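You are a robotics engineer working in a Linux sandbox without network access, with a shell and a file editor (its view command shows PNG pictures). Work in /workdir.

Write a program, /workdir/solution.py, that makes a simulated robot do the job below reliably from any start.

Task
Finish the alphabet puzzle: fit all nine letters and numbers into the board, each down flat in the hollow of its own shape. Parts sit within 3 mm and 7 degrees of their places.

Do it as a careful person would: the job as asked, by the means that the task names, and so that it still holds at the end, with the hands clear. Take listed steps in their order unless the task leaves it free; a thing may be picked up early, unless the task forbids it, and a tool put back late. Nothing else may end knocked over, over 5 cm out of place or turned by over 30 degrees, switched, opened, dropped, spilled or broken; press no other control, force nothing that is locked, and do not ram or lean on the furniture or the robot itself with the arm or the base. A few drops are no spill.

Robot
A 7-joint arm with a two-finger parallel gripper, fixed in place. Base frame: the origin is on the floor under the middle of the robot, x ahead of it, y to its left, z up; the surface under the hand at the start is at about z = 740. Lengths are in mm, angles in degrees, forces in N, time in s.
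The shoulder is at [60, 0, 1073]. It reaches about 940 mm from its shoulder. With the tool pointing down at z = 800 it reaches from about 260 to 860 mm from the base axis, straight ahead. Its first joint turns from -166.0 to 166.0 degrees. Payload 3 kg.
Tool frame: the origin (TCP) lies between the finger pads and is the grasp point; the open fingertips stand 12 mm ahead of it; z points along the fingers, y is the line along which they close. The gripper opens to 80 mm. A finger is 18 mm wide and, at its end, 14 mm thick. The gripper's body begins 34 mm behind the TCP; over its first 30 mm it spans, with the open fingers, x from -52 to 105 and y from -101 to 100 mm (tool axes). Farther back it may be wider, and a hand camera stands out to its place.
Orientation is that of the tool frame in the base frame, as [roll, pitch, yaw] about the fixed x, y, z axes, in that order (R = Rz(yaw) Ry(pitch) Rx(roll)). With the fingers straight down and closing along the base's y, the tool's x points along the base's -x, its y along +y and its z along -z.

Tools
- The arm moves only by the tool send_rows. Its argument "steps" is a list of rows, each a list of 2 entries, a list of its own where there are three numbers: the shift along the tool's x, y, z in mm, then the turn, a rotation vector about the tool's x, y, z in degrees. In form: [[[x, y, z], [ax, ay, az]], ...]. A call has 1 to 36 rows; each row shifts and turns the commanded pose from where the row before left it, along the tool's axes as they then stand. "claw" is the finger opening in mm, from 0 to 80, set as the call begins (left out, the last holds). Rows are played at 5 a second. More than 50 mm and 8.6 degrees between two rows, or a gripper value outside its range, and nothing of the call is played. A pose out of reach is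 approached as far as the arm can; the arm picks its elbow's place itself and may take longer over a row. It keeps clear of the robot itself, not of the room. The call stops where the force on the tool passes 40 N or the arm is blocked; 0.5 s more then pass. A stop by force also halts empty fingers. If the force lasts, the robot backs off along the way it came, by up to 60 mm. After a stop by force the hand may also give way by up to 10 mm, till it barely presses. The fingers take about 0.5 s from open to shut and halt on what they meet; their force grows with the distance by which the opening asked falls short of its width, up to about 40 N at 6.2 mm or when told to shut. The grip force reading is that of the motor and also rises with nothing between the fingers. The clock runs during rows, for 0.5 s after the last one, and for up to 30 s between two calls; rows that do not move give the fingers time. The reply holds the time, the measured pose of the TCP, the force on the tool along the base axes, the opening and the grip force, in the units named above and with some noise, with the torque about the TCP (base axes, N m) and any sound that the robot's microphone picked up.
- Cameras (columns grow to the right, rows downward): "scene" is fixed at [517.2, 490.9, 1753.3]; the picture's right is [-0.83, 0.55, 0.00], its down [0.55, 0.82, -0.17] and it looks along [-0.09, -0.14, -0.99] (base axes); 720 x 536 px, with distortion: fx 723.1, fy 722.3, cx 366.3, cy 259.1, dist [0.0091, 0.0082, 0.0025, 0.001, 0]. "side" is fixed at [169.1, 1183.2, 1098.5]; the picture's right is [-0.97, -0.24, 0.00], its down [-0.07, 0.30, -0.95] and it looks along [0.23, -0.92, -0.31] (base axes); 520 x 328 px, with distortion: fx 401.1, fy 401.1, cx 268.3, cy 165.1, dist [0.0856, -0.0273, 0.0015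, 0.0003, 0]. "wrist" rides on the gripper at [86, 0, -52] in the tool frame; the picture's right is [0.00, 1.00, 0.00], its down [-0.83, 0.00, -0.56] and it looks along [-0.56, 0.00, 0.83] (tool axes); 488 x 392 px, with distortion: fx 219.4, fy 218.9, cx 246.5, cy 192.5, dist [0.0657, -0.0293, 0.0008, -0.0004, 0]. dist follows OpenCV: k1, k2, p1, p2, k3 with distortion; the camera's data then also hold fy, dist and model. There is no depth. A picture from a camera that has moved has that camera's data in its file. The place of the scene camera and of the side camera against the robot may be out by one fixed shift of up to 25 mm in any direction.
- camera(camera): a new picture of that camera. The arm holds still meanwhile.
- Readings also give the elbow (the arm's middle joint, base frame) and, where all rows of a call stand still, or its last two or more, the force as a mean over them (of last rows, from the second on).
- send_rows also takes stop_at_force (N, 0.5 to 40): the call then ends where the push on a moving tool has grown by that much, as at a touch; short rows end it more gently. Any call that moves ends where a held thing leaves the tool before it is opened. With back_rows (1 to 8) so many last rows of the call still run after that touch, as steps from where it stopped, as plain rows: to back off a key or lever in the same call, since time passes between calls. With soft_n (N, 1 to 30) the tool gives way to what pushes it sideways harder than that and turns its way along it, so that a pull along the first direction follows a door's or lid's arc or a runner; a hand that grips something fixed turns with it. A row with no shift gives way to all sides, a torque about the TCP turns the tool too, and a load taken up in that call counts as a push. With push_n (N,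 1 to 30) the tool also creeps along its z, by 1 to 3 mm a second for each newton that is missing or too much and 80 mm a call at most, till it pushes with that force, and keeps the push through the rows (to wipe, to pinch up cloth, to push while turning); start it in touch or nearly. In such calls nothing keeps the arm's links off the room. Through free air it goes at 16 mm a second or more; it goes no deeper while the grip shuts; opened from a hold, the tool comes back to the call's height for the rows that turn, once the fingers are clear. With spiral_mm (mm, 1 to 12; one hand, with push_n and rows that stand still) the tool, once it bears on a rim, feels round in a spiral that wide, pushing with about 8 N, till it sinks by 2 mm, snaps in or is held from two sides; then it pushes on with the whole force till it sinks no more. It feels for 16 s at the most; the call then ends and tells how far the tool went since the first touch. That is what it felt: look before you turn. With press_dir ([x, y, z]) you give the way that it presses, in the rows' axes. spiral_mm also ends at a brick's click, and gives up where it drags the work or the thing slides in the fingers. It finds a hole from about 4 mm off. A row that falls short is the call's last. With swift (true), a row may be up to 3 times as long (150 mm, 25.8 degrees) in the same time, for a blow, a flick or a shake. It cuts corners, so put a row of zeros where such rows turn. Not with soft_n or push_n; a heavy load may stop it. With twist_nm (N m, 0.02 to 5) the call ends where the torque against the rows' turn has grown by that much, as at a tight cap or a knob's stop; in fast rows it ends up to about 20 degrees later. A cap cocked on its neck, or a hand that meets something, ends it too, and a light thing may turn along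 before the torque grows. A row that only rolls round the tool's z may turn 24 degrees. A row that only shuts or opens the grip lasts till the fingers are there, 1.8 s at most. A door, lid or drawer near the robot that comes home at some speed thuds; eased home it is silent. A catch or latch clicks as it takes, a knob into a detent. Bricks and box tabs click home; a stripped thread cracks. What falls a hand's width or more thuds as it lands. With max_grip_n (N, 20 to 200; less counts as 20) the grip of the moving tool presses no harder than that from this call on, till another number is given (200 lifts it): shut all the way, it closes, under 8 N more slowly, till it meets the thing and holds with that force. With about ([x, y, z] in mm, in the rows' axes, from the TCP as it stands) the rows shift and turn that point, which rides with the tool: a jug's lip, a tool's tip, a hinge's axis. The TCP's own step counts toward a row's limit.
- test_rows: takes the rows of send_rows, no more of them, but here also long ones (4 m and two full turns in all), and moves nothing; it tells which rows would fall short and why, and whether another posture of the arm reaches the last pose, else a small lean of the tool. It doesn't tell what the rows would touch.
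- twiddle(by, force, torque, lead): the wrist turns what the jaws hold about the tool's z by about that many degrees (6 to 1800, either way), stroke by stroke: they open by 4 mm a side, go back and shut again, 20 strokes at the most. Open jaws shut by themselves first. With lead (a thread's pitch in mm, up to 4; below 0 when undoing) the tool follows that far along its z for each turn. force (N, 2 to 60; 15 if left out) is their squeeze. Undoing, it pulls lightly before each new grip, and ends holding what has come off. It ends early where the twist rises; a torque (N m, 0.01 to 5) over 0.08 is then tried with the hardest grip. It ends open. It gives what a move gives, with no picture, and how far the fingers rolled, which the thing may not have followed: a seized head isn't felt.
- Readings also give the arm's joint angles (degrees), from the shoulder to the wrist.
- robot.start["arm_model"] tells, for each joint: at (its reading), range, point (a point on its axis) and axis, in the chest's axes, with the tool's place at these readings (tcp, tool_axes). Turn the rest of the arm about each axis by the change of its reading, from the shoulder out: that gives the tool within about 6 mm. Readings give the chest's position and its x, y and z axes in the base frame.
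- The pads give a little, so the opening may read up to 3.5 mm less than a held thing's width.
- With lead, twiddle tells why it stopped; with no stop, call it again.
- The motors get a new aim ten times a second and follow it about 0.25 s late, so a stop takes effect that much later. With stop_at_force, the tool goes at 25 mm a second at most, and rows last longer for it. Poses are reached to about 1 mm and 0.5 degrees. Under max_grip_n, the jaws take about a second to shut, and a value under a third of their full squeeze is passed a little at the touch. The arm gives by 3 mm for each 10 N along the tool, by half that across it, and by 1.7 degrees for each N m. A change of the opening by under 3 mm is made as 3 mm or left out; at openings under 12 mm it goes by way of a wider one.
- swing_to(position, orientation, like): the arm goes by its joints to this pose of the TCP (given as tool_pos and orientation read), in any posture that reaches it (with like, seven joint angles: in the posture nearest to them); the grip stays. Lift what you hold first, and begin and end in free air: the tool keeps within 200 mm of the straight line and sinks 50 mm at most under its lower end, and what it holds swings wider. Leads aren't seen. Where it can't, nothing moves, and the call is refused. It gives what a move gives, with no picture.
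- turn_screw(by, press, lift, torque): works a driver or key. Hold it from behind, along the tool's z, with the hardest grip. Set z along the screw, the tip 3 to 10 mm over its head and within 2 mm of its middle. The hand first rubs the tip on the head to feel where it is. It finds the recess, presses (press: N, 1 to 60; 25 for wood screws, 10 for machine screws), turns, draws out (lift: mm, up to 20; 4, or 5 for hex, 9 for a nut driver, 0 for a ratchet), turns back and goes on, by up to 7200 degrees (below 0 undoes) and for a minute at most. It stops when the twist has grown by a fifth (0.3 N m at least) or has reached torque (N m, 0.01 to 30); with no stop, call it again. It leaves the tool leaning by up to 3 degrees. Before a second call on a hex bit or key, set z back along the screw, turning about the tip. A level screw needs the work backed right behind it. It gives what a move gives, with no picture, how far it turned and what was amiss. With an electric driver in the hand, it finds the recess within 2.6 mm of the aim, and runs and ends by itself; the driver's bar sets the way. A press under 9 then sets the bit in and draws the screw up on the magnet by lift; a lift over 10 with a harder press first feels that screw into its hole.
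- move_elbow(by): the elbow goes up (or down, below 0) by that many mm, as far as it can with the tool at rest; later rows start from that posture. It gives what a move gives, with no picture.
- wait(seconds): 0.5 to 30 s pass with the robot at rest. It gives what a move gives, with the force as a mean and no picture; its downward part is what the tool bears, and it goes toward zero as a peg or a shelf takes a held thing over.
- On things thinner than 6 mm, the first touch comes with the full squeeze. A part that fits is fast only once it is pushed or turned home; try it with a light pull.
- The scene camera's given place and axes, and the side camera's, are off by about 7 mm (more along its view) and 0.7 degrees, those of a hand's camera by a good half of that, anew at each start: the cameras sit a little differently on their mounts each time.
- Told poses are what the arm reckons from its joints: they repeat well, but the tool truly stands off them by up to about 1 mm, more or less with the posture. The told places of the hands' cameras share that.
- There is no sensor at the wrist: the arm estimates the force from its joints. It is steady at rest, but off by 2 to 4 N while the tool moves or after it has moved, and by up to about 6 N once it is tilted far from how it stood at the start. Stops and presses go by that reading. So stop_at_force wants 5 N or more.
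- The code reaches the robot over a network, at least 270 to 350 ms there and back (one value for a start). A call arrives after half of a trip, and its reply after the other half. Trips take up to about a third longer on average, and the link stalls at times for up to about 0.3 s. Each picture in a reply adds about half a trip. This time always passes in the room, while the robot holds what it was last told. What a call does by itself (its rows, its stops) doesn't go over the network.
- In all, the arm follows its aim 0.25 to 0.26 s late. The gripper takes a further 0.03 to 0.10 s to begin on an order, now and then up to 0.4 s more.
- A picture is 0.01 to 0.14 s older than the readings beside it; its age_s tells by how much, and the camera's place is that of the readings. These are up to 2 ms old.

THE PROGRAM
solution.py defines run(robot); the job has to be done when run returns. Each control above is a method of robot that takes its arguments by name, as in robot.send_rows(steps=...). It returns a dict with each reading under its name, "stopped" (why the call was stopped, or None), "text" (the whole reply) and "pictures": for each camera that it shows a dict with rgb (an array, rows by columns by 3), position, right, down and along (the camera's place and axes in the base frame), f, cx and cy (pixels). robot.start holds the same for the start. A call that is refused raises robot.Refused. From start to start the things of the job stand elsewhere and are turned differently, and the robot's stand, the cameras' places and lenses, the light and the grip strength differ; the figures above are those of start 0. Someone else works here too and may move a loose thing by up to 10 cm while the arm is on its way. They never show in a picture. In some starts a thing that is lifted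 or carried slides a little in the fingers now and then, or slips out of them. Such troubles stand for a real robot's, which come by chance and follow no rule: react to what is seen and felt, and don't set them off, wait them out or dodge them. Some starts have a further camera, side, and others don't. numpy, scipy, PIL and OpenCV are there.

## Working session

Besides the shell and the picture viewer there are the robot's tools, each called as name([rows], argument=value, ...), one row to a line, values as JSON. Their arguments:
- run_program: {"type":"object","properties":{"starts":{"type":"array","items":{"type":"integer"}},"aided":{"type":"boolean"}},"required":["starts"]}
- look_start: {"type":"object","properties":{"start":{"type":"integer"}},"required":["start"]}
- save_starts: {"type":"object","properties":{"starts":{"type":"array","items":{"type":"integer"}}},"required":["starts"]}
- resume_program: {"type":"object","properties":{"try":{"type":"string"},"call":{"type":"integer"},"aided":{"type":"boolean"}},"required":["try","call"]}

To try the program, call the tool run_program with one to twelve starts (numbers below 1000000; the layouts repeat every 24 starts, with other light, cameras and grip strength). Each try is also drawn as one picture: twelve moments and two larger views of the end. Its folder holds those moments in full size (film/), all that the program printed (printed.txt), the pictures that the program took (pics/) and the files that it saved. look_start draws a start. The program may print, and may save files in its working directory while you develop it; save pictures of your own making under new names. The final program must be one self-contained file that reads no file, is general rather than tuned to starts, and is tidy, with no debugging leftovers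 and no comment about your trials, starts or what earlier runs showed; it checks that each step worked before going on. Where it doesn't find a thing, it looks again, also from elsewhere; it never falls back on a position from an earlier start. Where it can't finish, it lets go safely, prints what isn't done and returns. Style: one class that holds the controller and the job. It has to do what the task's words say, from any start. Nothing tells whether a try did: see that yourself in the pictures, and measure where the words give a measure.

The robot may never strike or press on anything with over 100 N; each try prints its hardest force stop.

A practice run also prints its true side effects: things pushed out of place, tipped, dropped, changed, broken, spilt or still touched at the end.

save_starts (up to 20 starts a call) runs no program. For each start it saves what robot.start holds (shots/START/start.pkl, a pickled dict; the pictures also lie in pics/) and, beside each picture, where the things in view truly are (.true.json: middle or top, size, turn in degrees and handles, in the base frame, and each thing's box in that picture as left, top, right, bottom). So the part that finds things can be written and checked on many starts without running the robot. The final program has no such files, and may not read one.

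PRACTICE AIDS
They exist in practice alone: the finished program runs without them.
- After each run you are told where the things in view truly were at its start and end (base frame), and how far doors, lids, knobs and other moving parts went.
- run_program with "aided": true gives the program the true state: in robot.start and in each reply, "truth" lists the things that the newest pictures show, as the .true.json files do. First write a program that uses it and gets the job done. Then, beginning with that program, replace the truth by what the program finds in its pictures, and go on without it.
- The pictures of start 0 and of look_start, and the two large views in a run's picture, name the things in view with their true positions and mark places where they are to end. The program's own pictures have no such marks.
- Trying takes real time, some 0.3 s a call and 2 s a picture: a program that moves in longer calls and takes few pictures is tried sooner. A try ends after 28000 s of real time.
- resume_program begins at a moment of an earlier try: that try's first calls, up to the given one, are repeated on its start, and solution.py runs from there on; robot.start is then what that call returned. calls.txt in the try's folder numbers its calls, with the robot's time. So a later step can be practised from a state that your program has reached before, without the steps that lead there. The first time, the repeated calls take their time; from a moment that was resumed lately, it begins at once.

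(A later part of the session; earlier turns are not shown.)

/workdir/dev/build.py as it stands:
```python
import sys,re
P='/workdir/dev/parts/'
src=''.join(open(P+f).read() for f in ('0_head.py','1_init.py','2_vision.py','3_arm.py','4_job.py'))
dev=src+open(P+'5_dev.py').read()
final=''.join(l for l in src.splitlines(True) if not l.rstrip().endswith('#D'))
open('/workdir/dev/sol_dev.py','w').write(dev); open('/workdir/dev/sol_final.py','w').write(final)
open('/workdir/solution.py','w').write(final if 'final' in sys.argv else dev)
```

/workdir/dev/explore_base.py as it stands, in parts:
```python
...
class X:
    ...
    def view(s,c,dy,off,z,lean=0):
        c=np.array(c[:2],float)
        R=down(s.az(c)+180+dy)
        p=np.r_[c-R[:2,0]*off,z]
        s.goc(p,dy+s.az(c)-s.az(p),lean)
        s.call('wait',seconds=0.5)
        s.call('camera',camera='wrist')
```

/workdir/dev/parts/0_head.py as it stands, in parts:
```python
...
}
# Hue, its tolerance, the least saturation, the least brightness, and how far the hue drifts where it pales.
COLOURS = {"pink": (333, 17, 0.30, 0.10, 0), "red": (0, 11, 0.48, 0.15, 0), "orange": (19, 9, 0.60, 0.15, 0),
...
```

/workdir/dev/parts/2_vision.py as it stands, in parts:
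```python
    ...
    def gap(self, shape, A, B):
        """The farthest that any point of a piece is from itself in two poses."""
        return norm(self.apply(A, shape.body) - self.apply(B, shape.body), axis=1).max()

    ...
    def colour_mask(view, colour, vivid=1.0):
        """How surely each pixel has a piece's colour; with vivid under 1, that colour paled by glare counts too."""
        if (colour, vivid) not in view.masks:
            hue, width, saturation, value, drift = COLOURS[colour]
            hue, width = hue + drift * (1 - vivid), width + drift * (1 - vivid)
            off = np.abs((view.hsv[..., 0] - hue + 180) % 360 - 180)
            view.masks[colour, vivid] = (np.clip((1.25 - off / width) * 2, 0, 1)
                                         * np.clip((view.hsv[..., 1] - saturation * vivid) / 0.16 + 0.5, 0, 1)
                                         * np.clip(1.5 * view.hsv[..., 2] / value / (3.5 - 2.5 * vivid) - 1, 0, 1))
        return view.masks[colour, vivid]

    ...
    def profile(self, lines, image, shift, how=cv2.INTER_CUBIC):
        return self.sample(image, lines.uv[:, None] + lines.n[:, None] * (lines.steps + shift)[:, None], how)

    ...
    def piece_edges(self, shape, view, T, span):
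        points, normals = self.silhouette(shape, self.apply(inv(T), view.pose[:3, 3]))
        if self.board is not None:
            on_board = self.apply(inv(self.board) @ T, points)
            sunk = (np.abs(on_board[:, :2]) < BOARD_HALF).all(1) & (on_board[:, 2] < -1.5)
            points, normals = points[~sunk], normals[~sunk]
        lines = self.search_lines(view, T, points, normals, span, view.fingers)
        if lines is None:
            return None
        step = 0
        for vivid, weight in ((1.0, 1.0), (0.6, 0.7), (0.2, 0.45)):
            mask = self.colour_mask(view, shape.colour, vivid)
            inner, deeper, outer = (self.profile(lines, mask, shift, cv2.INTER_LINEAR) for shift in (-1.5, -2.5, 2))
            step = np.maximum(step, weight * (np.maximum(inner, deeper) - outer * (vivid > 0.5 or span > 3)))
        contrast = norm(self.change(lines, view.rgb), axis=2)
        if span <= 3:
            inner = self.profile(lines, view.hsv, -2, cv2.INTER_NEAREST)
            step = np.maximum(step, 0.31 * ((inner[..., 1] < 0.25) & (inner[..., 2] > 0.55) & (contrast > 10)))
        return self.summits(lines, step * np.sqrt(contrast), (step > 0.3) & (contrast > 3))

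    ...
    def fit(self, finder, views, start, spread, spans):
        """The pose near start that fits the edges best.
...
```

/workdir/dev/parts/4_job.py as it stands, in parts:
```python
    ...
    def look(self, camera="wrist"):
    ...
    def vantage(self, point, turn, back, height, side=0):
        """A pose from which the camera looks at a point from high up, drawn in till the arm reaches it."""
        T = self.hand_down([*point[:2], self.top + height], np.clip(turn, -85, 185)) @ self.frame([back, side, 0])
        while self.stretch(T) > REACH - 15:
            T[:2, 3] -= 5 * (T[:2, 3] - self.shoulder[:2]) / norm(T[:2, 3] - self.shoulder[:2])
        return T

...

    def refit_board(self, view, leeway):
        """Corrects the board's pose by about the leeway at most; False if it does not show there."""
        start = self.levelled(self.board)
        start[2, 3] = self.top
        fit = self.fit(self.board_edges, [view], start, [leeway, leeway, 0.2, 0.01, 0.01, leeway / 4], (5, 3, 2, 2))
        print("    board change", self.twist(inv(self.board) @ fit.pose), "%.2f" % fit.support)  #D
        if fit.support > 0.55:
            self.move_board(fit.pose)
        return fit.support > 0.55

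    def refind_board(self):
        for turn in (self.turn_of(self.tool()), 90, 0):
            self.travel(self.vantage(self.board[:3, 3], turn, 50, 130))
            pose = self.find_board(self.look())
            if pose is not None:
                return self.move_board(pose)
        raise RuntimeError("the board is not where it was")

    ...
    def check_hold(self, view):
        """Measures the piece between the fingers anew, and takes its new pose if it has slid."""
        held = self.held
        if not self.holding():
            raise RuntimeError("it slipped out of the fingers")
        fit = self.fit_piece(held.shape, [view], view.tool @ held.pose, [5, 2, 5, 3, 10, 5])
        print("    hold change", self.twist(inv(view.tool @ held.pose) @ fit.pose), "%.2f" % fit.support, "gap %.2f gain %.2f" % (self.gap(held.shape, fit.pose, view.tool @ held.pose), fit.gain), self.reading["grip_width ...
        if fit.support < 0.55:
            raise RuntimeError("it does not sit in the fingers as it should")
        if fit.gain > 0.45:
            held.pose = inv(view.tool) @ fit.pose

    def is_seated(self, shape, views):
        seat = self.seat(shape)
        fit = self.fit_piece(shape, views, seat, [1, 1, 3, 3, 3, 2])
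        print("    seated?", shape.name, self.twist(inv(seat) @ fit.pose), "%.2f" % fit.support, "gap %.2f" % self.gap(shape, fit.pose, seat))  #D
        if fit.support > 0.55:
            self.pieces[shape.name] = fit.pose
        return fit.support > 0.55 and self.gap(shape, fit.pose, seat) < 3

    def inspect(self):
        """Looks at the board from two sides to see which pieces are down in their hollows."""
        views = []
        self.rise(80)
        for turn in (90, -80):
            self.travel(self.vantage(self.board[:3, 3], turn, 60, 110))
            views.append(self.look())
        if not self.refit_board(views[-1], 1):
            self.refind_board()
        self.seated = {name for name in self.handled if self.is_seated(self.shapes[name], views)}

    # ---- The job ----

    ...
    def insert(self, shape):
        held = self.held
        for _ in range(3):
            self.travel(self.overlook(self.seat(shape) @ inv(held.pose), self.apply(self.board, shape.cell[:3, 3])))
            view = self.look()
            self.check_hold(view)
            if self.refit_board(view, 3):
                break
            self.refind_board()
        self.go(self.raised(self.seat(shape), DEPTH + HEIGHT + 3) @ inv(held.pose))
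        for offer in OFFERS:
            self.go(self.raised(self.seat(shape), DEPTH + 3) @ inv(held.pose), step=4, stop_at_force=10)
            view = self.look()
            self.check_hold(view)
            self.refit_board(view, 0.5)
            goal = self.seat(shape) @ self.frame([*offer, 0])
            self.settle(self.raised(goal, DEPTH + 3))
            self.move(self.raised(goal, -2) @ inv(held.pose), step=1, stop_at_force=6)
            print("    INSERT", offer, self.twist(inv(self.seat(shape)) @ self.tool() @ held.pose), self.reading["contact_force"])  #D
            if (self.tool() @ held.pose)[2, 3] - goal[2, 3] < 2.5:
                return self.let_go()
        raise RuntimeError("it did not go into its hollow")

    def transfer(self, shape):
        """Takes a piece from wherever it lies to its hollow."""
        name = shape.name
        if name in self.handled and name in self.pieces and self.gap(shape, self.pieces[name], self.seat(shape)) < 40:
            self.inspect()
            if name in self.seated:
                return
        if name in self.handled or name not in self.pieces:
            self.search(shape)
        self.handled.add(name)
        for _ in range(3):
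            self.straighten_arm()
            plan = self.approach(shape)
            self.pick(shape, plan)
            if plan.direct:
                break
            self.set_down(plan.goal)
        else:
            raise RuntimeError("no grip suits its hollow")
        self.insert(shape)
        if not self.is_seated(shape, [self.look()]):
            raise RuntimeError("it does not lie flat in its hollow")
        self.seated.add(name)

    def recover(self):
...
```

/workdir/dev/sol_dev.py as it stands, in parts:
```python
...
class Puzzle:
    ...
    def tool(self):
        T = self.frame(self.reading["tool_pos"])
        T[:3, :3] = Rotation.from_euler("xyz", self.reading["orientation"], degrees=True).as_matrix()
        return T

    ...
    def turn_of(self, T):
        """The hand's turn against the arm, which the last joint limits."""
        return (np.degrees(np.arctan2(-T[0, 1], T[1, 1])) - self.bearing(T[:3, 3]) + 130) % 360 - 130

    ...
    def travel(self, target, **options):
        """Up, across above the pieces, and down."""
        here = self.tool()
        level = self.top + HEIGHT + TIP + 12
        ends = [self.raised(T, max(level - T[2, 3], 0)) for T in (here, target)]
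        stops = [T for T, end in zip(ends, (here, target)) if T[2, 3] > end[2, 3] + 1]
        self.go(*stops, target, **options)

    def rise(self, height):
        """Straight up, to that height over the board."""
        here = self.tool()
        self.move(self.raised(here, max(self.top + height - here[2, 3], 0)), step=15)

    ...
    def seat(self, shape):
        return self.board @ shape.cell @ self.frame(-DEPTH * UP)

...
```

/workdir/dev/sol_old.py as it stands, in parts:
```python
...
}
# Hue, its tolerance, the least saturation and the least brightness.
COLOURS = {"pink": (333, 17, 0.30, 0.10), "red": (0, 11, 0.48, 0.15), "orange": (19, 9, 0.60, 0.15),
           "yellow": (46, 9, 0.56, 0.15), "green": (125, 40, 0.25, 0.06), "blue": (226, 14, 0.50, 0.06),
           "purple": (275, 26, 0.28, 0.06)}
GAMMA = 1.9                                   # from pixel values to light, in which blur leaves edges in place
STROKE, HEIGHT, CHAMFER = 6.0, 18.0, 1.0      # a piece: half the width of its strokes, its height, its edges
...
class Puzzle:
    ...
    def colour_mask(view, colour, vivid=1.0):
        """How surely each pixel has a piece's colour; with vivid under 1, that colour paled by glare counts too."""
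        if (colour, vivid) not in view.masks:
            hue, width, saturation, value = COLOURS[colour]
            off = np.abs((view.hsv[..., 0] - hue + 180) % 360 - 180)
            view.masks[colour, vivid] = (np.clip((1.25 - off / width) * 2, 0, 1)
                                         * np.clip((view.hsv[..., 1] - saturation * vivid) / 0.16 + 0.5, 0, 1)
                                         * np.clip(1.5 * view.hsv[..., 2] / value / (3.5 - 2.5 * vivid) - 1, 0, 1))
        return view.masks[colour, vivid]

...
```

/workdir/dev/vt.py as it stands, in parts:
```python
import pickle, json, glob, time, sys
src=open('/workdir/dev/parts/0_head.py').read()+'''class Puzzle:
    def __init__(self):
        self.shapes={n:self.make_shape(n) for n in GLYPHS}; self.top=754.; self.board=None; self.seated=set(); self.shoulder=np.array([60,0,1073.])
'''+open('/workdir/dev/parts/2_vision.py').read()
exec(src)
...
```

```bash
cd /workdir/dev && python - <<'E'
p='parts/0_head.py'; s=open(p).read()
old=s[s.index("# Hue, its tolerance"):s.index("GAMMA =")]
new='''# Hue, its tolerance, the least saturation and the least brightness.
COLOURS = {"pink": (333, 17, 0.30, 0.10), "red": (0, 11, 0.48, 0.15), "orange": (19, 9, 0.60, 0.15),
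           "yellow": (46, 9, 0.56, 0.15), "green": (125, 40, 0.25, 0.06), "blue": (226, 14, 0.50, 0.06),
           "purple": (275, 26, 0.28, 0.06)}
'''
s=s.replace(old,new); open(p,'w').write(s)
p='parts/2_vision.py'; s=open(p).read()
s=s.replace('''            hue, width, saturation, value, drift = COLOURS[colour]
            hue, width = hue + drift * (1 - vivid), width + drift * (1 - vivid)
''','''            hue, width, saturation, value = COLOURS[colour]
''')
s=s.replace('''        if span <= 3:
            inner = self.profile(lines, view.hsv, -2, cv2.INTER_NEAREST)
            step = np.maximum(step, 0.31 * ((inner[..., 1] < 0.25) & (inner[..., 2] > 0.55) & (contrast > 10)))
''','''        _, saturation, value = np.moveaxis(self.profile(lines, view.hsv, -2, cv2.INTER_NEAREST), -1, 0)
        glare = (span <= 3) & (saturation < 0.25) & (value > 0.55) & (contrast > 10)
        step = np.maximum(step, 0.31 * glare)
''')
open(p,'w').write(s)
p='parts/4_job.py'; s=open(p).read()
def rep(a,b):
    global s
    assert s.count(a)==1,(a,s.count(a)); s=s.replace(a,b)
rep("def refit_board(self, view, leeway)","def refit_board(self, views, leeway)")
rep("self.fit(self.board_edges, [view], start, [leeway,","self.fit(self.board_edges, views, start, [leeway,")
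rep("if self.refit_board(view, 3):","if self.refit_board([view], 3):")
rep("self.refit_board(view, 0.5)","self.refit_board([view], 0.5)")
rep('''        if fit.support < 0.55:
            raise RuntimeError("it does not sit in the fingers as it should")
        if fit.gain > 0.45:
            held.pose''','''        slid = fit.gain > 0.45
        if fit.support < (0.55 if slid else 0.4):
            raise RuntimeError("it does not sit in the fingers as it should")
        if slid:
            held.pose''')
old=s[s.index("    def inspect(self):"):s.index("    # ---- The job ----")]
rep(old,'''    def look_round(self, T, back, height):
        """Views of a thing from two opposite sides."""
        views = []
        self.rise(height)
        for turn in sorted((95, -85), key=lambda turn: abs(turn - self.turn_of(self.tool()))):
            self.travel(self.vantage(T[:3, 3], turn, back, height))
            views.append(self.look())
        return views

    def confirm_seat(self, shape, views):
        """Notes whether a piece is down in its hollow; looks closer unless the given views show that it is."""
        if self.is_seated(shape, views) or self.is_seated(shape, self.look_round(self.seat(shape), -15, 70)):
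            self.seated.add(shape.name)
        else:
            self.seated.discard(shape.name)
        return shape.name in self.seated

    def inspect(self):
        views = self.look_round(self.board, 60, 110)
        if not self.refit_board(views, 1):
            self.refind_board()
        for name in sorted(self.handled):
            self.confirm_seat(self.shapes[name], views)

''')
rep('''        if name in self.handled and name in self.pieces and self.gap(shape, self.pieces[name], self.seat(shape)) < 40:
            self.inspect()
            if name in self.seated:
                return
''','''        near_seat = name in self.pieces and self.gap(shape, self.pieces[name], self.seat(shape)) < 40
        if near_seat and self.confirm_seat(shape, []):
            return
''')
rep('''        if not self.is_seated(shape, [self.look()]):
            raise RuntimeError("it does not lie flat in its hollow")
        self.seated.add(name)
''','''        if not self.confirm_seat(shape, [self.look()]):
            raise RuntimeError("it does not lie flat in its hollow")
''')
rep('''        if fit.support < 0.55:
            raise RuntimeError("it does not sit in the fingers as it should")
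        self.held =''','''        if fit.support < 0.45:
            raise RuntimeError("it does not sit in the fingers as it should")
        self.held =''')
open(p,'w').write(s)
E
python build.py; sed -n 1,200p ../runs/010_start1/printed.txt | grep -n -B8 -A25 "slipped" | cut -c1-170
```

```text
(no output)
```

run_program(starts=[3,4,6,9,12,13,14], aided=true)

```text
start 3: the program ran to its end; ended at 398 s after 200 calls; force stops 0; side effects: none; picture: runs/011_start3/film.png
truly, at the start (base frame, mm): puzzle board middle [451.0, 436.0, 747.0], turned -155.0 degrees; pink capital letter middle [667.0, 343.0, 753.0], turned -80.0 degrees; yellow capital letter middle [270.0, 565.0, 753.0], turned -25.0 degrees; green capital letter middle [318.0, 742.0, 753.0], turned 95.0 degrees; red small letter middle [657.0, 203.0, 753.0], turned 20.0 degrees; orange small letter middle [204.0, 631.0, 753.0], turned -95.0 degrees; blue small letter middle [593.0, 269.0, 753.0], turned -155.0 degrees; purple number middle [294.0, 655.0, 753.0], turned 30.0 degrees; blue number middle [732.0, 278.0, 753.0], turned -20.0 degrees; red number middle [383.0, 678.0, 753.0], turned -65.0 degrees; puzzle tray middle [668.0, 279.0, 746.0], turned -45.0 degrees
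truly, at the end (base frame, mm): puzzle board middle [451.0, 436.0, 747.0], turned -155.0 degrees; pink capital letter middle [559.0, 410.0, 757.0], turned -155.0 degrees; yellow capital letter middle [481.0, 373.0, 757.0], turned -155.0 degrees; green capital letter middle [405.0, 337.0, 757.0], turned -154.0 degrees; red small letter middle [529.0, 471.0, 757.0], turned -154.0 degrees; orange small letter middle [452.0, 436.0, 757.0], turned -155.0 degrees; blue small letter middle [374.0, 400.0, 757.0], turned -155.0 degrees; purple number middle [498.0, 534.0, 757.0], turned -154.0 degrees; blue number middle [422.0, 498.0, 757.0], turned -156.0 degrees; red number middle [344.0, 461.0, 757.0], turned -154.0 degrees; puzzle tray middle [293.0, 654.0, 746.0], turned -45.0 degrees; puzzle tray middle [668.0, 279.0, 746.0], turned -45.0 degrees

    board change [-0.    0.11  0.15 -0.   -0.    0.03] 1.00
    settle [-0.33 -0.03 -0.25 -0.14  0.01  0.25]
    stopped: stopped in row 12: the force on the tool changed by as much as was asked; the commanded pose now lies on the row's line, as far along as the tool got [346.0, 464.0, 769.1] [-0.2, 3.0, -0.3] 51.9
    INSERT (0, 0) [-0.54  0.15 -0.24 -0.23 -0.04  0.25] [-0.2, 3.0, -0.3]
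    [pic 177]
    seated? 3 [-0.49  0.27 -0.13 -0.2   0.17  0.5 ] 0.87 gap 0.82
  piece Piece C t 347.2 [44.4, 28.1, 12.7, 127.2, -13.4, 25.7, 14.9]
    [pic 179]
    locate C ['0.91'] [316.5  742.76 743.41  -0.    -0.    94.79]
    plan True (0, array([ -9., 128.]), np.float64(14.6), np.float64(2.2), np.float64(52.7), array([0.09, 1.98]), array([705., 404.]))
    [pic 181]
    two views [ 0.12 -0.06  0.5   0.    0.    0.17] 0.87
    at grasp [ 0.1   0.82 -0.29 -0.2   0.1   0.16]
    closed 52.0 52.656836028064134 20.1
    [pic 184]
    in hand [ 0.67  0.82 -0.07 -0.03  0.03 -0.1 ] 0.90
    [pic 187]
    hold change [ 2.41 -1.64 -0.95 -1.27 -2.07  0.66] 0.99 gap 3.55 gain 1.23 51.9
    board change [-0.06  0.22 -0.09 -0.    0.    0.04] 1.00
    [pic 190]
    hold change [ 0.13 -0.03 -0.07 -0.08  0.08 -0.11] 0.92 gap 0.23 gain 0.08 51.9
    board change [-0.36  0.16  0.04  0.   -0.    0.04] 1.00
    settle [-0.28 -0.31 -0.16  0.29 -0.05 -0.07]
    stopped: stopped in row 11: the force on the tool changed by as much as was asked; the commanded pose now lies on the row's line, as far along as the tool got [406.1, 335.8, 770.6] [-0.2, 2.5, 1.8] 51.9
    INSERT (0, 0) [ 0.21  0.02 -0.16  0.29 -0.05 -0.07] [-0.2, 2.5, 1.8]
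    [pic 194]
    seated? C [-0.32  0.05  0.3  -0.38  0.32  0.39] 0.80 gap 0.55
  piece Last look t 381.1 [5.6, 25.8, 33.6, 137.9, -42.2, 24.5, -96.0]
    [pic 197]
    [pic 199]
    board change [ 0.26 -0.14  0.04 -0.   -0.   -0.1 ] 0.96
    seated? 1 [ 0.72 -0.63  0.2  -1.12 -0.23  1.49] 0.88 gap 1.84
    seated? 2 [ 0.05 -0.3   0.38 -0.63 -0.31 -0.76] 0.87 gap 0.96
    seated? 3 [-0.39  0.09  0.71  0.63  0.54  0.96] 0.77 gap 1.35
    seated? A [-0.27 -0.25 -0.22  0.7   0.83 -0.37] 0.86 gap 1.07
    seated? B [-0.44  0.11  0.05  0.36 -1.29  0.35] 0.88 gap 1.09
    seated? C [-0.87 -0.05  0.38 -0.02  0.27  0.52] 0.79 gap 1.18
    seated? a [-0.06  0.65  0.78  2.1   1.78 -2.22] 0.85 gap 2.13
    seated? b [ 0.33 -0.37  0.17  0.39 -0.64 -0.66] 0.85 gap 0.80
    seated? c [ 0.25 -0.72  0.42 -0.24 -0.43 -0.28] 0.71 gap 1.02
All nine pieces lie in their hollows.

start 4: the program ran to its end; ended at 447 s after 253 calls; force stops 0; side effects: none; picture: runs/011_start4/film.png
truly, at the start (base frame, mm): puzzle board middle [640.0, 137.0, 747.0], turned -88.0 degrees; pink capital letter middle [664.0, -76.0, 753.0], turned -126.0 degrees; yellow capital letter middle [534.0, 363.0, 753.0], turned -73.0 degrees; green capital letter middle [698.0, 445.0, 753.0], turned 47.0 degrees; red small letter middle [557.0, -166.0, 753.0], turned -26.0 degrees; orange small letter middle [540.0, 456.0, 753.0], turned -143.0 degrees; blue small letter middle [560.0, -74.0, 753.0], turned 159.0 degrees; purple number middle [618.0, 404.0, 753.0], turned -18.0 degrees; blue number middle [662.0, -169.0, 753.0], turned -66.0 degrees; red number middle [694.0, 354.0, 753.0], turned -113.0 degrees; puzzle tray middle [617.0, 405.0, 746.0], turned -93.0 degrees
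truly, at the end (base frame, mm): puzzle board middle [640.0, 137.0, 747.0], turned -88.0 degrees; pink capital letter middle [706.0, 225.0, 757.0], turned -88.0 degrees; yellow capital letter middle [709.0, 139.0, 757.0], turned -88.0 degrees; green capital letter middle [711.0, 55.0, 757.0], turned -88.0 degrees; red small letter middle [637.0, 223.0, 757.0], turned -88.0 degrees; orange small letter middle [640.0, 137.0, 757.0], turned -88.0 degrees; blue small letter middle [643.0, 52.0, 757.0], turned -88.0 degrees; purple number middle [568.0, 220.0, 757.0], turned -88.0 degrees; blue number middle [571.0, 135.0, 757.0], turned -88.0 degrees; red number middle [573.0, 48.0, 757.0], turned -88.0 degrees; puzzle tray middle [617.0, 405.0, 746.0], turned -93.0 degrees; puzzle tray middle [619.0, -121.0, 746.0], turned -91.0 degrees
 [ 0.07  0.03 -0.05 -0.   -0.   -0.  ] 0.97
    settle [0.14 0.2  0.13 0.07 0.31 0.1 ]
    stopped: stopped in row 7: the force on the tool changed by as much as was asked; the commanded pose now lies on the row's line, as far along as the tool got [643.1, 49.2, 774.9] [0.8, 1.0, 0.7] 39.5
    INSERT (0, 0) [-0.07 -0.09  5.53  0.07  0.31  0.1 ] [0.8, 1.0, 0.7]
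    [pic 234]
    hold change [-0.13 -0.09 -0.07 -0.04  0.08 -0.01] 0.88 gap 0.19 gain 0.07 39.5
    board change [ 0.04 -0.19  0.03  0.   -0.   -0.02] 0.96
    settle [-0.05  0.58 -0.62 -0.15 -0.08 -0.38]
    settle [-0.29  0.26  0.37  0.1  -0.27  0.02]
    stopped: stopped in row 9: the force on the tool changed by as much as was asked; the commanded pose now lies on the row's line, as far along as the tool got [642.9, 49.4, 774.2] [2.0, 1.7, -1.4] 39.5
    INSERT (0, 0) [-0.1  -0.05  4.77  0.1  -0.27  0.02] [2.0, 1.7, -1.4]
    [pic 238]
    hold change [-0.38 -0.3  -0.1  -0.6   0.86  0.05] 0.83 gap 0.70 gain 0.37 39.5
    board change [ 0.12 -0.02 -0.05  0.    0.   -0.  ] 0.97
    settle [-0.68  0.7   0.06 -0.12  0.42  0.02]
    settle [ 0.27  0.4   0.34 -0.07 -0.03 -0.08]
    settle [ 0.28  0.5   0.34 -0.07 -0.03 -0.08]
    settle [ 0.27  0.4  -0.16 -0.07 -0.03 -0.08]
    settle [-0.45 -0.28 -0.06 -0.07 -0.03 -0.08]
    settle [-0.23  0.21 -0.46 -0.07 -0.03 -0.08]
    stopped: stopped in row 12: the force on the tool changed by as much as was asked; the commanded pose now lies on the row's line, as far along as the tool got [642.3, 49.5, 769.4] [0.4, 0.7, 0.1] 39.5
    INSERT (0, -0.8) [-0.42 -0.63  0.03  0.07 -0.05 -0.08] [0.4, 0.7, 0.1]
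    [pic 247]
    seated? c [ 0.03  0.16  0.18 -0.9   1.05  0.09] 0.82 gap 0.84
  piece Last look t 431.0 [-7.4, 32.5, 11.6, 118.8, -13.0, 29.8, -111.8]
    [pic 250]
    [pic 252]
    board change [-1.03  0.52  0.33  0.    0.   -0.02] 0.89
    seated? 1 [ 0.77  0.15 -0.48 -0.03 -0.87  0.29] 0.92 gap 1.15
    seated? 2 [ 0.57 -0.07 -0.3   0.49 -0.75  0.06] 0.81 gap 0.96
    seated? 3 [ 1.06 -0.88 -1.11 -0.96 -0.82  0.93] 0.80 gap 2.17
    seated? A [ 0.38 -0.32 -0.28  1.25  1.82  0.11] 0.73 gap 1.95
    seated? B [ 0.89 -0.38  0.13  0.77 -0.82 -0.31] 0.83 gap 1.26
    seated? C [ 0.18 -0.01  0.42  0.39  1.19 -0.07] 0.90 gap 1.07
    seated? a [ 0.76 -0.18 -0.38  0.86  1.98  0.64] 0.59 gap 2.04
    seated? b [ 0.93  0.09 -0.05  0.61 -0.85 -0.67] 0.80 gap 1.27
    seated? c [ 1.2   0.   -0.07 -0.99  0.08 -1.15] 0.91 gap 1.72
All nine pieces lie in their hollows.

start 6: the program ran to its end; ended at 474 s after 263 calls; force stops 0; side effects: none; picture: runs/011_start6/film.png
truly, at the start (base frame, mm): puzzle board middle [731.0, -17.0, 747.0], turned -88.0 degrees; pink capital letter middle [775.0, -229.0, 753.0], turned -122.0 degrees; yellow capital letter middle [640.0, 209.0, 753.0], turned -70.0 degrees; green capital letter middle [799.0, 300.0, 753.0], turned 50.0 degrees; red small letter middle [674.0, -326.0, 753.0], turned -22.0 degrees; orange small letter middle [640.0, 302.0, 753.0], turned -140.0 degrees; blue small letter middle [670.0, -234.0, 753.0], turned 163.0 degrees; purple number middle [721.0, 255.0, 753.0], turned -15.0 degrees; blue number middle [779.0, -321.0, 753.0], turned -62.0 degrees; red number middle [800.0, 209.0, 753.0], turned -110.0 degrees; puzzle tray middle [720.0, 255.0, 746.0], turned -90.0 degrees
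truly, at the end (base frame, mm): puzzle board middle [731.0, -17.0, 747.0], turned -88.0 degrees; pink capital letter middle [797.0, 70.0, 757.0], turned -88.0 degrees; yellow capital letter middle [800.0, -17.0, 757.0], turned -88.0 degrees; green capital letter middle [802.0, -101.0, 757.0], turned -89.0 degrees; red small letter middle [729.0, 68.0, 757.0], turned -88.0 degrees; orange small letter middle [732.0, -17.0, 757.0], turned -89.0 degrees; blue small letter middle [734.0, -102.0, 757.0], turned -88.0 degrees; purple number middle [660.0, 65.0, 757.0], turned -89.0 degrees; blue number middle [662.0, -19.0, 757.0], turned -88.0 degrees; red number middle [665.0, -106.0, 757.0], turned -89.0 degrees; puzzle tray middle [720.0, 255.0, 746.0], turned -90.0 degrees; puzzle tray middle [733.0, -278.0, 746.0], turned -87.0 degrees
  0.2   0.45 -0.08  0.03 -0.12]
    settle [-0.4  -0.58 -0.25 -0.08  0.03 -0.12]
    settle [-0.16  0.82 -0.05 -0.08  0.03 -0.12]
    settle [ 0.14 -0.35  0.17  0.55 -0.1   0.18]
    stopped: stopped in row 13: the force on the tool changed by as much as was asked; the commanded pose now lies on the row's line, as far along as the tool got [664.0, -103.9, 769.6] [-1.1, -0.3, 2.4] 51.6
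    INSERT (0, 0) [-0.01 -0.12  0.05 -0.22  0.07  0.18] [-1.1, -0.3, 2.4]
    [pic 237]
    seated? 3 [-0.02 -0.19 -0.68 -0.43  0.33  0.52] 0.82 gap 0.96
  piece Piece C t 419.7 [-22.7, 35.9, 12.7, 112.4, -13.2, 32.8, -119.8]
    [pic 239]
    locate C ['0.95'] [800.18 299.51 744.35   0.     0.    50.1 ]
    plan True (8, array([172.,  63.]), np.float64(14.5), np.float64(3.3), np.float64(52.5), array([0.26, 2.06]), array([691., 684.]))
    [pic 241]
    two views [-0.04 -0.05  0.35  0.    0.   -0.01] 0.80
    at grasp [-0.26 -0.32  0.3  -0.13  0.3   0.18]
    closed 51.2 52.525323851004686 35.0
    [pic 244]
    in hand [ 0.18  0.44 -0.11  0.02 -0.23  0.53] 0.83
    [pic 247]
    hold change [-0.5   0.43 -0.48  0.54  0.4   0.05] 0.97 gap 1.04 gain 0.27 51.2
    board change [-0.12  0.26 -0.19 -0.    0.    0.  ] 1.00
    [pic 250]
    hold change [-0.57  0.41 -0.49  0.69  0.   -0.21] 0.94 gap 1.12 gain 0.32 51.2
    board change [-0.08 -0.3   0.2   0.   -0.   -0.02] 1.00
    settle [ 0.57  0.76 -0.12  0.08  0.08  0.17]
    settle [-0.2   0.44 -0.41 -0.29 -0.27  0.16]
    settle [-0.26  0.19 -0.42  0.08  0.07 -0.33]
    settle [-0.15  0.08 -0.22  0.08  0.08  0.17]
    INSERT (0, 0) [ 0.51  0.22  0.48 -0.04 -0.09 -0.13] [-2.6, -0.4, 4.8]
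    [pic 257]
    seated? C [0.51 0.06 0.09 0.3  0.14 0.03] 0.92 gap 0.59
  piece Last look t 457.3 [-6.5, 60.1, 0.1, 64.5, -8.1, 59.5, -57.2]
    [pic 260]
    [pic 262]
    board change [-1.57  0.51 -0.07 -0.    0.    0.04] 0.98
    seated? 1 [ 2.1  -0.01 -0.12 -0.04  0.71 -0.69] 0.86 gap 2.65
    seated? 2 [ 1.43 -0.53 -0.1   0.38 -0.39  0.04] 0.91 gap 1.59
    seated? 3 [ 2.29  0.54 -0.17  0.84  0.45 -0.13] 0.81 gap 2.53
    seated? A [ 1.98 -0.62  0.19  0.25  0.78 -0.18] 0.75 gap 2.43
    seated? B [ 2.02 -0.49  0.33  0.25 -0.87  0.21] 0.89 gap 2.20
    seated? C [ 1.99 -0.43  0.2  -0.48  0.64 -0.24] 0.84 gap 2.33
    seated? a [ 2.36 -0.35  0.03 -0.33 -0.09 -0.45] 0.76 gap 2.56
    seated? b [ 1.39  0.67  0.08  0.01 -0.25 -0.18] 0.65 gap 1.64
    seated? c [1.79 0.29 0.16 0.23 1.24 1.27] 0.88 gap 2.65
All nine pieces lie in their hollows.

start 9: the program ran to its end; ended at 214 s after 77 calls; force stops 0; side effects: none; picture: runs/011_start9/film.png
truly, at the start (base frame, mm): puzzle board middle [605.0, -8.0, 747.0], turned -88.0 degrees; pink capital letter middle [667.0, -231.0, 753.0], turned -130.0 degrees; yellow capital letter middle [540.0, 209.0, 753.0], turned -70.0 degrees; green capital letter middle [699.0, 300.0, 753.0], turned 50.0 degrees; red small letter middle [554.0, -314.0, 753.0], turned -30.0 degrees; orange small letter middle [540.0, 301.0, 753.0], turned -140.0 degrees; blue small letter middle [563.0, -223.0, 753.0], turned 155.0 degrees; purple number middle [621.0, 255.0, 753.0], turned -15.0 degrees; blue number middle [660.0, -323.0, 753.0], turned -70.0 degrees; red number middle [700.0, 209.0, 753.0], turned -110.0 degrees; puzzle tray middle [620.0, 255.0, 746.0], turned -90.0 degrees
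truly, at the end (base frame, mm): puzzle board middle [605.0, -8.0, 747.0], turned -88.0 degrees; pink capital letter middle [667.0, -231.0, 753.0], turned -130.0 degrees; yellow capital letter middle [540.0, 209.0, 753.0], turned -70.0 degrees; green capital letter middle [699.0, 300.0, 753.0], turned 50.0 degrees; red small letter middle [554.0, -314.0, 753.0], turned -30.0 degrees; orange small letter middle [540.0, 301.0, 753.0], turned -140.0 degrees; blue small letter middle [563.0, -223.0, 753.0], turned 155.0 degrees; purple number middle [621.0, 255.0, 753.0], turned -15.0 degrees; blue number middle [660.0, -323.0, 753.0], turned -70.0 degrees; red number middle [700.0, 209.0, 753.0], turned -110.0 degrees; puzzle tray middle [619.0, -273.0, 746.0], turned -95.0 degrees; puzzle tray middle [620.0, 255.0, 746.0], turned -90.0 degrees
  piece Board t 0.0 [38.8, -15.4, 0.4, 143.3, 0.1, 52.1, 39.3]
    [pic 1]
    [pic 3]
    board [598.18 -13.04 764.46  -0.62  -0.46 -88.33] 0.88
    [pic 5]
    board [601.2   -0.85 764.93  -0.41   0.56 -88.34] 0.93
    [pic 7]
    board [598.37 -12.83 763.88  -0.53  -0.48 -88.33] 0.90
    [pic 9]
    board [613.01  -3.91 763.55   0.74   0.41 -88.33] 0.92
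    [pic 11]
    board [610.06 -15.93 765.21   0.56  -0.67 -88.35] 0.86
Board: the board's top was not felt
  piece Board t 69.3 [-6.5, 27.5, 0.8, 119.0, -0.7, 33.4, -99.6]
    [pic 25]
    [pic 27]
    [pic 29]
    board [597.56 -12.94 764.36  -0.6   -0.42 -88.34] 0.88
    [pic 31]
    board [600.91  -0.8  764.83  -0.43   0.55 -88.35] 0.94
    [pic 33]
    board [598.31 -12.77 763.87  -0.53  -0.49 -88.36] 0.90
    [pic 35]
    board [612.87  -3.73 763.72   0.75   0.43 -88.33] 0.92
    [pic 37]
    board [610.23 -15.99 765.1    0.6   -0.66 -88.37] 0.90
Board: the board's top was not felt
  piece Board t 140.1 [-16.5, 27.9, 10.7, 119.0, -8.9, 33.7, -93.9]
    [pic 51]
    [pic 53]
    [pic 55]
    board [597.6  -13.06 764.37  -0.61  -0.42 -88.34] 0.87
    [pic 57]
    board [600.98  -0.64 764.81  -0.4    0.61 -88.35] 0.94
    [pic 59]
    board [598.24 -12.93 763.97  -0.52  -0.46 -88.33] 0.91
    [pic 61]
    board [612.79  -3.59 763.63   0.77   0.38 -88.31] 0.92
    [pic 63]
    board [610.1  -15.98 765.41   0.59  -0.68 -88.36] 0.90
Board: the board's top was not felt
Not in their hollows: b, a, c, B, 2, A, 1, 3, C

start 12: the program ran to its end; ended at 378 s after 195 calls; force stops 0; side effects: none; picture: runs/011_start12/film.png
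truly, at the start (base frame, mm): puzzle board middle [625.0, -7.0, 747.0], turned -86.0 degrees; pink capital letter middle [680.0, -227.0, 753.0], turned -126.0 degrees; yellow capital letter middle [540.0, 209.0, 753.0], turned -70.0 degrees; green capital letter middle [699.0, 300.0, 753.0], turned 50.0 degrees; red small letter middle [572.0, -316.0, 753.0], turned -26.0 degrees; orange small letter middle [540.0, 301.0, 753.0], turned -140.0 degrees; blue small letter middle [575.0, -225.0, 753.0], turned 159.0 degrees; purple number middle [621.0, 255.0, 753.0], turned -15.0 degrees; blue number middle [678.0, -319.0, 753.0], turned -66.0 degrees; red number middle [700.0, 209.0, 753.0], turned -110.0 degrees
truly, at the end (base frame, mm): puzzle board middle [625.0, -7.0, 747.0], turned -86.0 degrees; pink capital letter middle [688.0, 83.0, 757.0], turned -87.0 degrees; yellow capital letter middle [694.0, -3.0, 757.0], turned -86.0 degrees; green capital letter middle [699.0, -87.0, 757.0], turned -86.0 degrees; red small letter middle [618.0, 78.0, 757.0], turned -86.0 degrees; orange small letter middle [625.0, -7.0, 757.0], turned -86.0 degrees; blue small letter middle [630.0, -92.0, 757.0], turned -87.0 degrees; purple number middle [550.0, 74.0, 757.0], turned -86.0 degrees; blue number middle [556.0, -12.0, 757.0], turned -86.0 degrees; red number middle [561.0, -98.0, 757.0], turned -86.0 degrees; puzzle tray middle [635.0, -272.0, 746.0], turned -91.0 degrees; puzzle tray middle [620.0, 255.0, 746.0], turned -90.0 degrees
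 -0.11 -0.12  0.26]
    stopped: stopped in row 13: the force on the tool changed by as much as was asked; the commanded pose now lies on the row's line, as far along as the tool got [547.7, -98.3, 769.2] [2.9, 1.3, 1.4] 36.8
    INSERT (0, 0) [-0.12 -0.06 -0.49  0.08 -0.06 -0.14] [2.9, 1.3, 1.4]
    [pic 170]
    seated? 3 [ 0.28 -0.64 -0.01  0.45  0.14 -0.03] 0.84 gap 0.88
  piece Piece C t 323.2 [-20.0, 22.8, 7.5, 136.3, -8.1, 22.0, -24.9]
    [pic 172]
    locate C ['0.86'] [699.25 300.65 743.72   0.     0.    50.03]
    plan True (0, array([ 52., -51.]), np.float64(8.3), np.float64(0.5), np.float64(53.2), array([3.29, 0.15]), array([630., 566.]))
    [pic 174]
    two views [ 0.02 -0.02  0.1  -0.    0.   -0.05] 0.85
    at grasp [-0.41  0.17  0.02  0.3  -0.1   0.08]
    closed 52.3 53.16226136690417 30.8
    [pic 177]
    in hand [ 0.03 -0.1  -0.02  0.1   0.2  -0.07] 0.92
    [pic 180]
    hold change [ 0.15  0.14 -0.12  0.28  0.19  0.38] 0.98 gap 0.50 gain 0.17 52.3
    board change [ 0.22  0.41 -0.06 -0.    0.    0.08] 1.00
    [pic 183]
    hold change [ 0.29  0.22 -0.23  0.31  0.12  0.23] 0.95 gap 0.61 gain 0.22 52.3
    board change [-0.17 -0.29  0.24  0.   -0.    0.06] 1.00
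    settle [-0.31  0.01  0.3  -0.11 -0.14 -0.38]
    settle [-0.32 -0.09 -0.1  -0.11 -0.14 -0.38]
    settle [-0.32 -0.16 -0.18  0.34  0.09  0.12]
    stopped: stopped in row 12: the force on the tool changed by as much as was asked; the commanded pose now lies on the row's line, as far along as the tool got [699.9, -90.5, 769.3] [-0.3, 0.5, 0.8] 52.3
    INSERT (0, 0) [-0.24  0.09 -0.07 -0.06  0.22  0.12] [-0.3, 0.5, 0.8]
    [pic 189]
    seated? C [-0.37  0.29 -0.07 -0.09 -0.21 -0.04] 0.90 gap 0.56
  piece Last look t 359.8 [-1.1, 39.8, -7.3, 103.9, 8.2, 37.2, 45.6]
    [pic 192]
    [pic 194]
    board change [ 0.27  0.16 -0.22 -0.   -0.   -0.11] 0.98
    seated? 1 [-0.16  0.22 -0.19  0.47  0.17  0.45] 0.87 gap 0.56
    seated? 2 [ 0.25 -0.03  0.07  0.21 -0.52  0.03] 0.92 gap 0.37
    seated? 3 [ 0.17 -0.49  0.22  0.33  0.15  0.13] 0.79 gap 0.75
    seated? A [-0.39 -0.16 -0.23 -0.84  0.77 -0.78] 0.81 gap 0.88
    seated? B [ 0.21  0.26  0.39  0.53 -1.96  0.16] 0.86 gap 1.19
    seated? C [-0.55 -0.22  0.32 -0.58 -0.22  0.2 ] 0.84 gap 0.82
    seated? a [ 0.73 -0.87  0.11 -0.59 -0.14 -0.44] 0.81 gap 1.34
    seated? b [ 0.46  0.59  0.22  0.9  -0.97 -0.51] 0.69 gap 1.08
    seated? c [ 0.58 -0.46  0.54  0.14  1.51 -0.13] 0.92 gap 1.52
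All nine pieces lie in their hollows.

start 13: the program ran to its end; ended at 460 s after 233 calls; force stops 0; side effects: none; picture: runs/011_start13/film.png
truly, at the start (base frame, mm): puzzle board middle [434.0, 484.0, 747.0], turned -121.0 degrees; pink capital letter middle [631.0, 378.0, 753.0], turned -80.0 degrees; yellow capital letter middle [235.0, 600.0, 753.0], turned -25.0 degrees; green capital letter middle [282.0, 777.0, 753.0], turned 95.0 degrees; red small letter middle [622.0, 238.0, 753.0], turned 20.0 degrees; orange small letter middle [169.0, 666.0, 753.0], turned -95.0 degrees; blue small letter middle [558.0, 304.0, 753.0], turned -155.0 degrees; purple number middle [259.0, 690.0, 753.0], turned 30.0 degrees; blue number middle [697.0, 313.0, 753.0], turned -20.0 degrees; red number middle [347.0, 714.0, 753.0], turned -65.0 degrees; puzzle tray middle [258.0, 689.0, 746.0], turned -45.0 degrees
truly, at the end (base frame, mm): puzzle board middle [434.0, 485.0, 747.0], turned -121.0 degrees; pink capital letter middle [537.0, 524.0, 757.0], turned -121.0 degrees; yellow capital letter middle [493.0, 450.0, 757.0], turned -121.0 degrees; green capital letter middle [451.0, 376.0, 757.0], turned -121.0 degrees; red small letter middle [478.0, 559.0, 757.0], turned -121.0 degrees; orange small letter middle [435.0, 485.0, 757.0], turned -121.0 degrees; blue small letter middle [392.0, 412.0, 757.0], turned -121.0 degrees; purple number middle [419.0, 593.0, 757.0], turned -121.0 degrees; blue number middle [375.0, 519.0, 757.0], turned -121.0 degrees; red number middle [332.0, 446.0, 757.0], turned -121.0 degrees; puzzle tray middle [633.0, 315.0, 746.0], turned -45.0 degrees; puzzle tray middle [258.0, 689.0, 746.0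], turned -45.0 degrees
ow 11: the force on the tool changed by as much as was asked; the commanded pose now lies on the row's line, as far along as the tool got [321.1, 452.2, 770.7] [0.9, 0.2, 2.1] 36.8
    INSERT (0, 0) [-0.18  0.1   0.03  0.06 -0.08 -0.24] [0.9, 0.2, 2.1]
    [pic 204]
    seated? 3 [-0.55  0.17 -0.1  -0.65  0.41  0.09] 0.75 gap 0.75
  piece Piece C t 393.2 [32.4, 27.5, 24.8, 131.2, -26.6, 25.9, -85.4]
    [pic 206]
    locate C ['0.92'] [284.25 776.93 745.2    0.     0.    95.2 ]
    plan True (8, array([168., -17.]), np.float64(12.9), np.float64(4.0), np.float64(52.7), array([0.09, 1.98]), array([701., 491.]))
    [pic 208]
    two views [-0.02 -0.04  0.34  0.    0.    0.  ] 0.85
    at grasp [-0.24  0.14  0.24  0.17 -0.1   0.2 ]
    closed 51.8 52.656836028064134 30.3
    [pic 211]
    in hand [-0.42 -0.54 -0.05  0.05 -0.05 -0.05] 0.80
    [pic 214]
    hold change [ 0.47 -0.47 -0.98  0.1   0.4   3.7 ] 0.96 gap 2.58 gain 1.31 51.2
    board change [ 0.4  -0.14 -0.07  0.   -0.   -0.11] 1.00
    [pic 217]
    hold change [-0.19  0.06 -0.2   0.12  0.28  0.72] 0.94 gap 0.60 gain 0.18 51.2
    board change [-0.01 -0.1   0.01  0.   -0.   -0.  ] 0.98
    settle [-0.17 -0.39  0.23 -0.09 -0.04 -0.08]
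    settle [-0.09 -0.34 -0.27 -0.09 -0.04 -0.08]
    stopped: stopped in row 11: the force on the tool changed by as much as was asked; the commanded pose now lies on the row's line, as far along as the tool got [454.4, 374.4, 771.9] [1.1, 0.0, 2.4] 51.2
    INSERT (0, 0) [-0.61  0.7   0.01  0.23  0.22 -0.07] [1.1, 0.0, 2.4]
    [pic 222]
    seated? C [ 0.5   0.28 -0.    0.08 -0.53  0.36] 0.90 gap 0.76
  piece Last look t 429.5 [42.7, 28.7, 0.3, 122.0, 4.5, 37.1, 16.9]
    [pic 225]
    [pic 227]
    board change [-0.18  0.83  0.25 -0.    0.    0.04] 0.87
    seated? 1 [ 0.52 -0.69  0.15 -0.01 -0.04 -0.06] 0.79 gap 0.90
    seated? 2 [ 0.16 -0.48  0.39  0.5  -0.32  0.79] 0.88 gap 1.00
    seated? 3 [-0.47 -0.24 -0.24  0.41 -0.7   0.12] 0.82 gap 0.97
    seated? A [ 1.05 -1.47  0.57 -1.96 -0.51  0.11] 0.41 gap 2.44
    [pic 230]
    [pic 232]
    seated? A [-0.04 -1.49 -0.01 -0.05  1.07 -0.02] 0.88 gap 1.57
    seated? B [ 0.22 -1.82 -0.35  1.17 -0.53  1.08] 0.89 gap 2.80
    seated? C [ 0.74 -0.46 -0.32 -0.    0.15  0.06] 0.84 gap 1.00
    seated? a [-0.04 -1.62 -0.01 -1.64  0.83 -0.16] 0.77 gap 1.85
    seated? b [ 0.52 -0.68 -0.54 -2.16  2.35 -0.53] 0.77 gap 1.87
    seated? c [ 0.34 -0.46 -0.28 -0.28 -1.17 -0.66] 0.80 gap 0.84
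All nine pieces lie in their hollows.

start 14: the program ran to its end; ended at 367 s after 193 calls; force stops 0; side effects: none; picture: runs/011_start14/film.png
truly, at the start (base frame, mm): puzzle board middle [613.0, -59.0, 747.0], turned -83.0 degrees; pink capital letter middle [671.0, -280.0, 753.0], turned -124.0 degrees; yellow capital letter middle [540.0, 159.0, 753.0], turned -70.0 degrees; green capital letter middle [699.0, 250.0, 753.0], turned 50.0 degrees; red small letter middle [567.0, -374.0, 753.0], turned -24.0 degrees; orange small letter middle [540.0, 251.0, 753.0], turned -140.0 degrees; blue small letter middle [566.0, -283.0, 753.0], turned 161.0 degrees; purple number middle [621.0, 205.0, 753.0], turned -15.0 degrees; blue number middle [673.0, -372.0, 753.0], turned -64.0 degrees; red number middle [700.0, 159.0, 753.0], turned -110.0 degrees; puzzle tray middle [628.0, -327.0, 746.0], turned -89.0 degrees
truly, at the end (base frame, mm): puzzle board middle [613.0, -59.0, 747.0], turned -83.0 degrees; pink capital letter middle [672.0, 34.0, 757.0], turned -84.0 degrees; yellow capital letter middle [681.0, -51.0, 757.0], turned -83.0 degrees; green capital letter middle [692.0, -135.0, 757.0], turned -84.0 degrees; red small letter middle [603.0, 26.0, 757.0], turned -83.0 degrees; orange small letter middle [614.0, -58.0, 757.0], turned -84.0 degrees; blue small letter middle [623.0, -144.0, 757.0], turned -84.0 degrees; purple number middle [535.0, 18.0, 757.0], turned -84.0 degrees; blue number middle [544.0, -67.0, 757.0], turned -83.0 degrees; red number middle [554.0, -152.0, 757.0], turned -83.0 degrees; puzzle tray middle [628.0, -327.0, 746.0], turned -89.0 degrees; puzzle tray middle [620.0, 205.0, 746.0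], turned -90.0 degrees
  0.52 -0.29  0.24 -0.15  0.27] 0.98 gap 0.68 gain 0.15 36.7
    board change [ 0.18  0.14  0.15 -0.   -0.    0.04] 0.99
    settle [-0.65 -0.15 -0.67  0.31  0.11 -0.  ]
    settle [-0.12  0.09 -0.47  0.31  0.11 -0.  ]
    stopped: stopped in row 12: the force on the tool changed by as much as was asked; the commanded pose now lies on the row's line, as far along as the tool got [541.6, -153.7, 769.1] [-0.7, 0.3, -0.2] 36.7
    INSERT (0, 0) [-0.07  0.2   0.01 -0.2   0.07 -0.  ] [-0.7, 0.3, -0.2]
    [pic 168]
    seated? 3 [ 0.   -0.04 -0.17  0.42  0.23  0.22] 0.75 gap 0.45
  piece Piece C t 313.3 [-4.7, 23.7, -11.3, 135.2, 12.7, 21.9, -48.8]
    [pic 170]
    locate C ['0.81'] [698.93 250.41 743.54   0.     0.    49.96]
    plan True (0, array([ 55., -44.]), np.float64(7.6), np.float64(0.7), np.float64(53.2), array([3.29, 0.15]), array([610., 568.]))
    [pic 172]
    two views [ 0.03 -0.05  0.43 -0.    0.    0.12] 0.78
    at grasp [-0.04 -0.73  0.27  0.1  -0.   -0.02]
    closed 52.1 53.16226136690417 40.0
    [pic 175]
    in hand [ 0.24 -0.52 -0.04  0.04  0.05 -0.11] 0.89
    [pic 178]
    hold change [ 1.92  1.07 -0.36  0.02 -0.24 -3.59] 0.99 gap 3.80 gain 1.30 52.1
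    board change [-0.02  0.21 -0.09 -0.    0.   -0.01] 1.00
    [pic 181]
    hold change [ 0.16  0.08 -0.08  0.   -0.02 -0.14] 0.97 gap 0.25 gain 0.12 52.1
    board change [-0.04 -0.13  0.2  -0.   -0.    0.08] 1.00
    settle [ 0.74  0.17 -0.08  0.19 -0.12 -0.2 ]
    settle [-0.37  0.11  0.12 -0.31 -0.07 -0.2 ]
    settle [-0.04 -0.24  0.03 -0.02  0.22  0.2 ]
    INSERT (0, 0) [ 0.01  0.42 -0.27  0.08  0.05 -0.3 ] [-1.6, 0.8, 2.5]
    [pic 187]
    seated? C [-0.62  0.15 -0.28  0.01  0.06 -0.54] 0.93 gap 0.93
  piece Last look t 349.6 [10.0, 42.8, -23.7, 103.4, 25.8, 39.4, 24.7]
    [pic 190]
    [pic 192]
    board change [ 1.56 -0.32 -0.12  0.    0.   -0.11] 0.84
    seated? 1 [-1.12 -0.3  -0.31  0.49 -0.73 -0.17] 0.87 gap 1.65
    seated? 2 [-1.43 -0.45 -0.04  0.26  0.4   0.14] 0.88 gap 1.57
    seated? 3 [-1.09  0.31  0.02  0.89  0.4  -0.1 ] 0.62 gap 1.25
    seated? A [-1.02 -0.34  0.16  0.45 -0.11 -0.6 ] 0.88 gap 1.51
    seated? B [-1.68 -0.51  0.15  0.08 -1.19  0.2 ] 0.91 gap 2.24
    seated? C [-1.93  0.   -0.03 -0.09 -0.33 -0.35] 0.74 gap 2.20
    seated? a [-0.96 -0.48 -0.21 -0.43  2.47  0.07] 0.79 gap 1.59
    seated? b [-1.15  0.54  0.2   0.35 -0.8   0.03] 0.81 gap 1.53
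    seated? c [-0.49  0.02  0.02  0.16  0.41  0.83] 0.89 gap 0.79
All nine pieces lie in their hollows.
```

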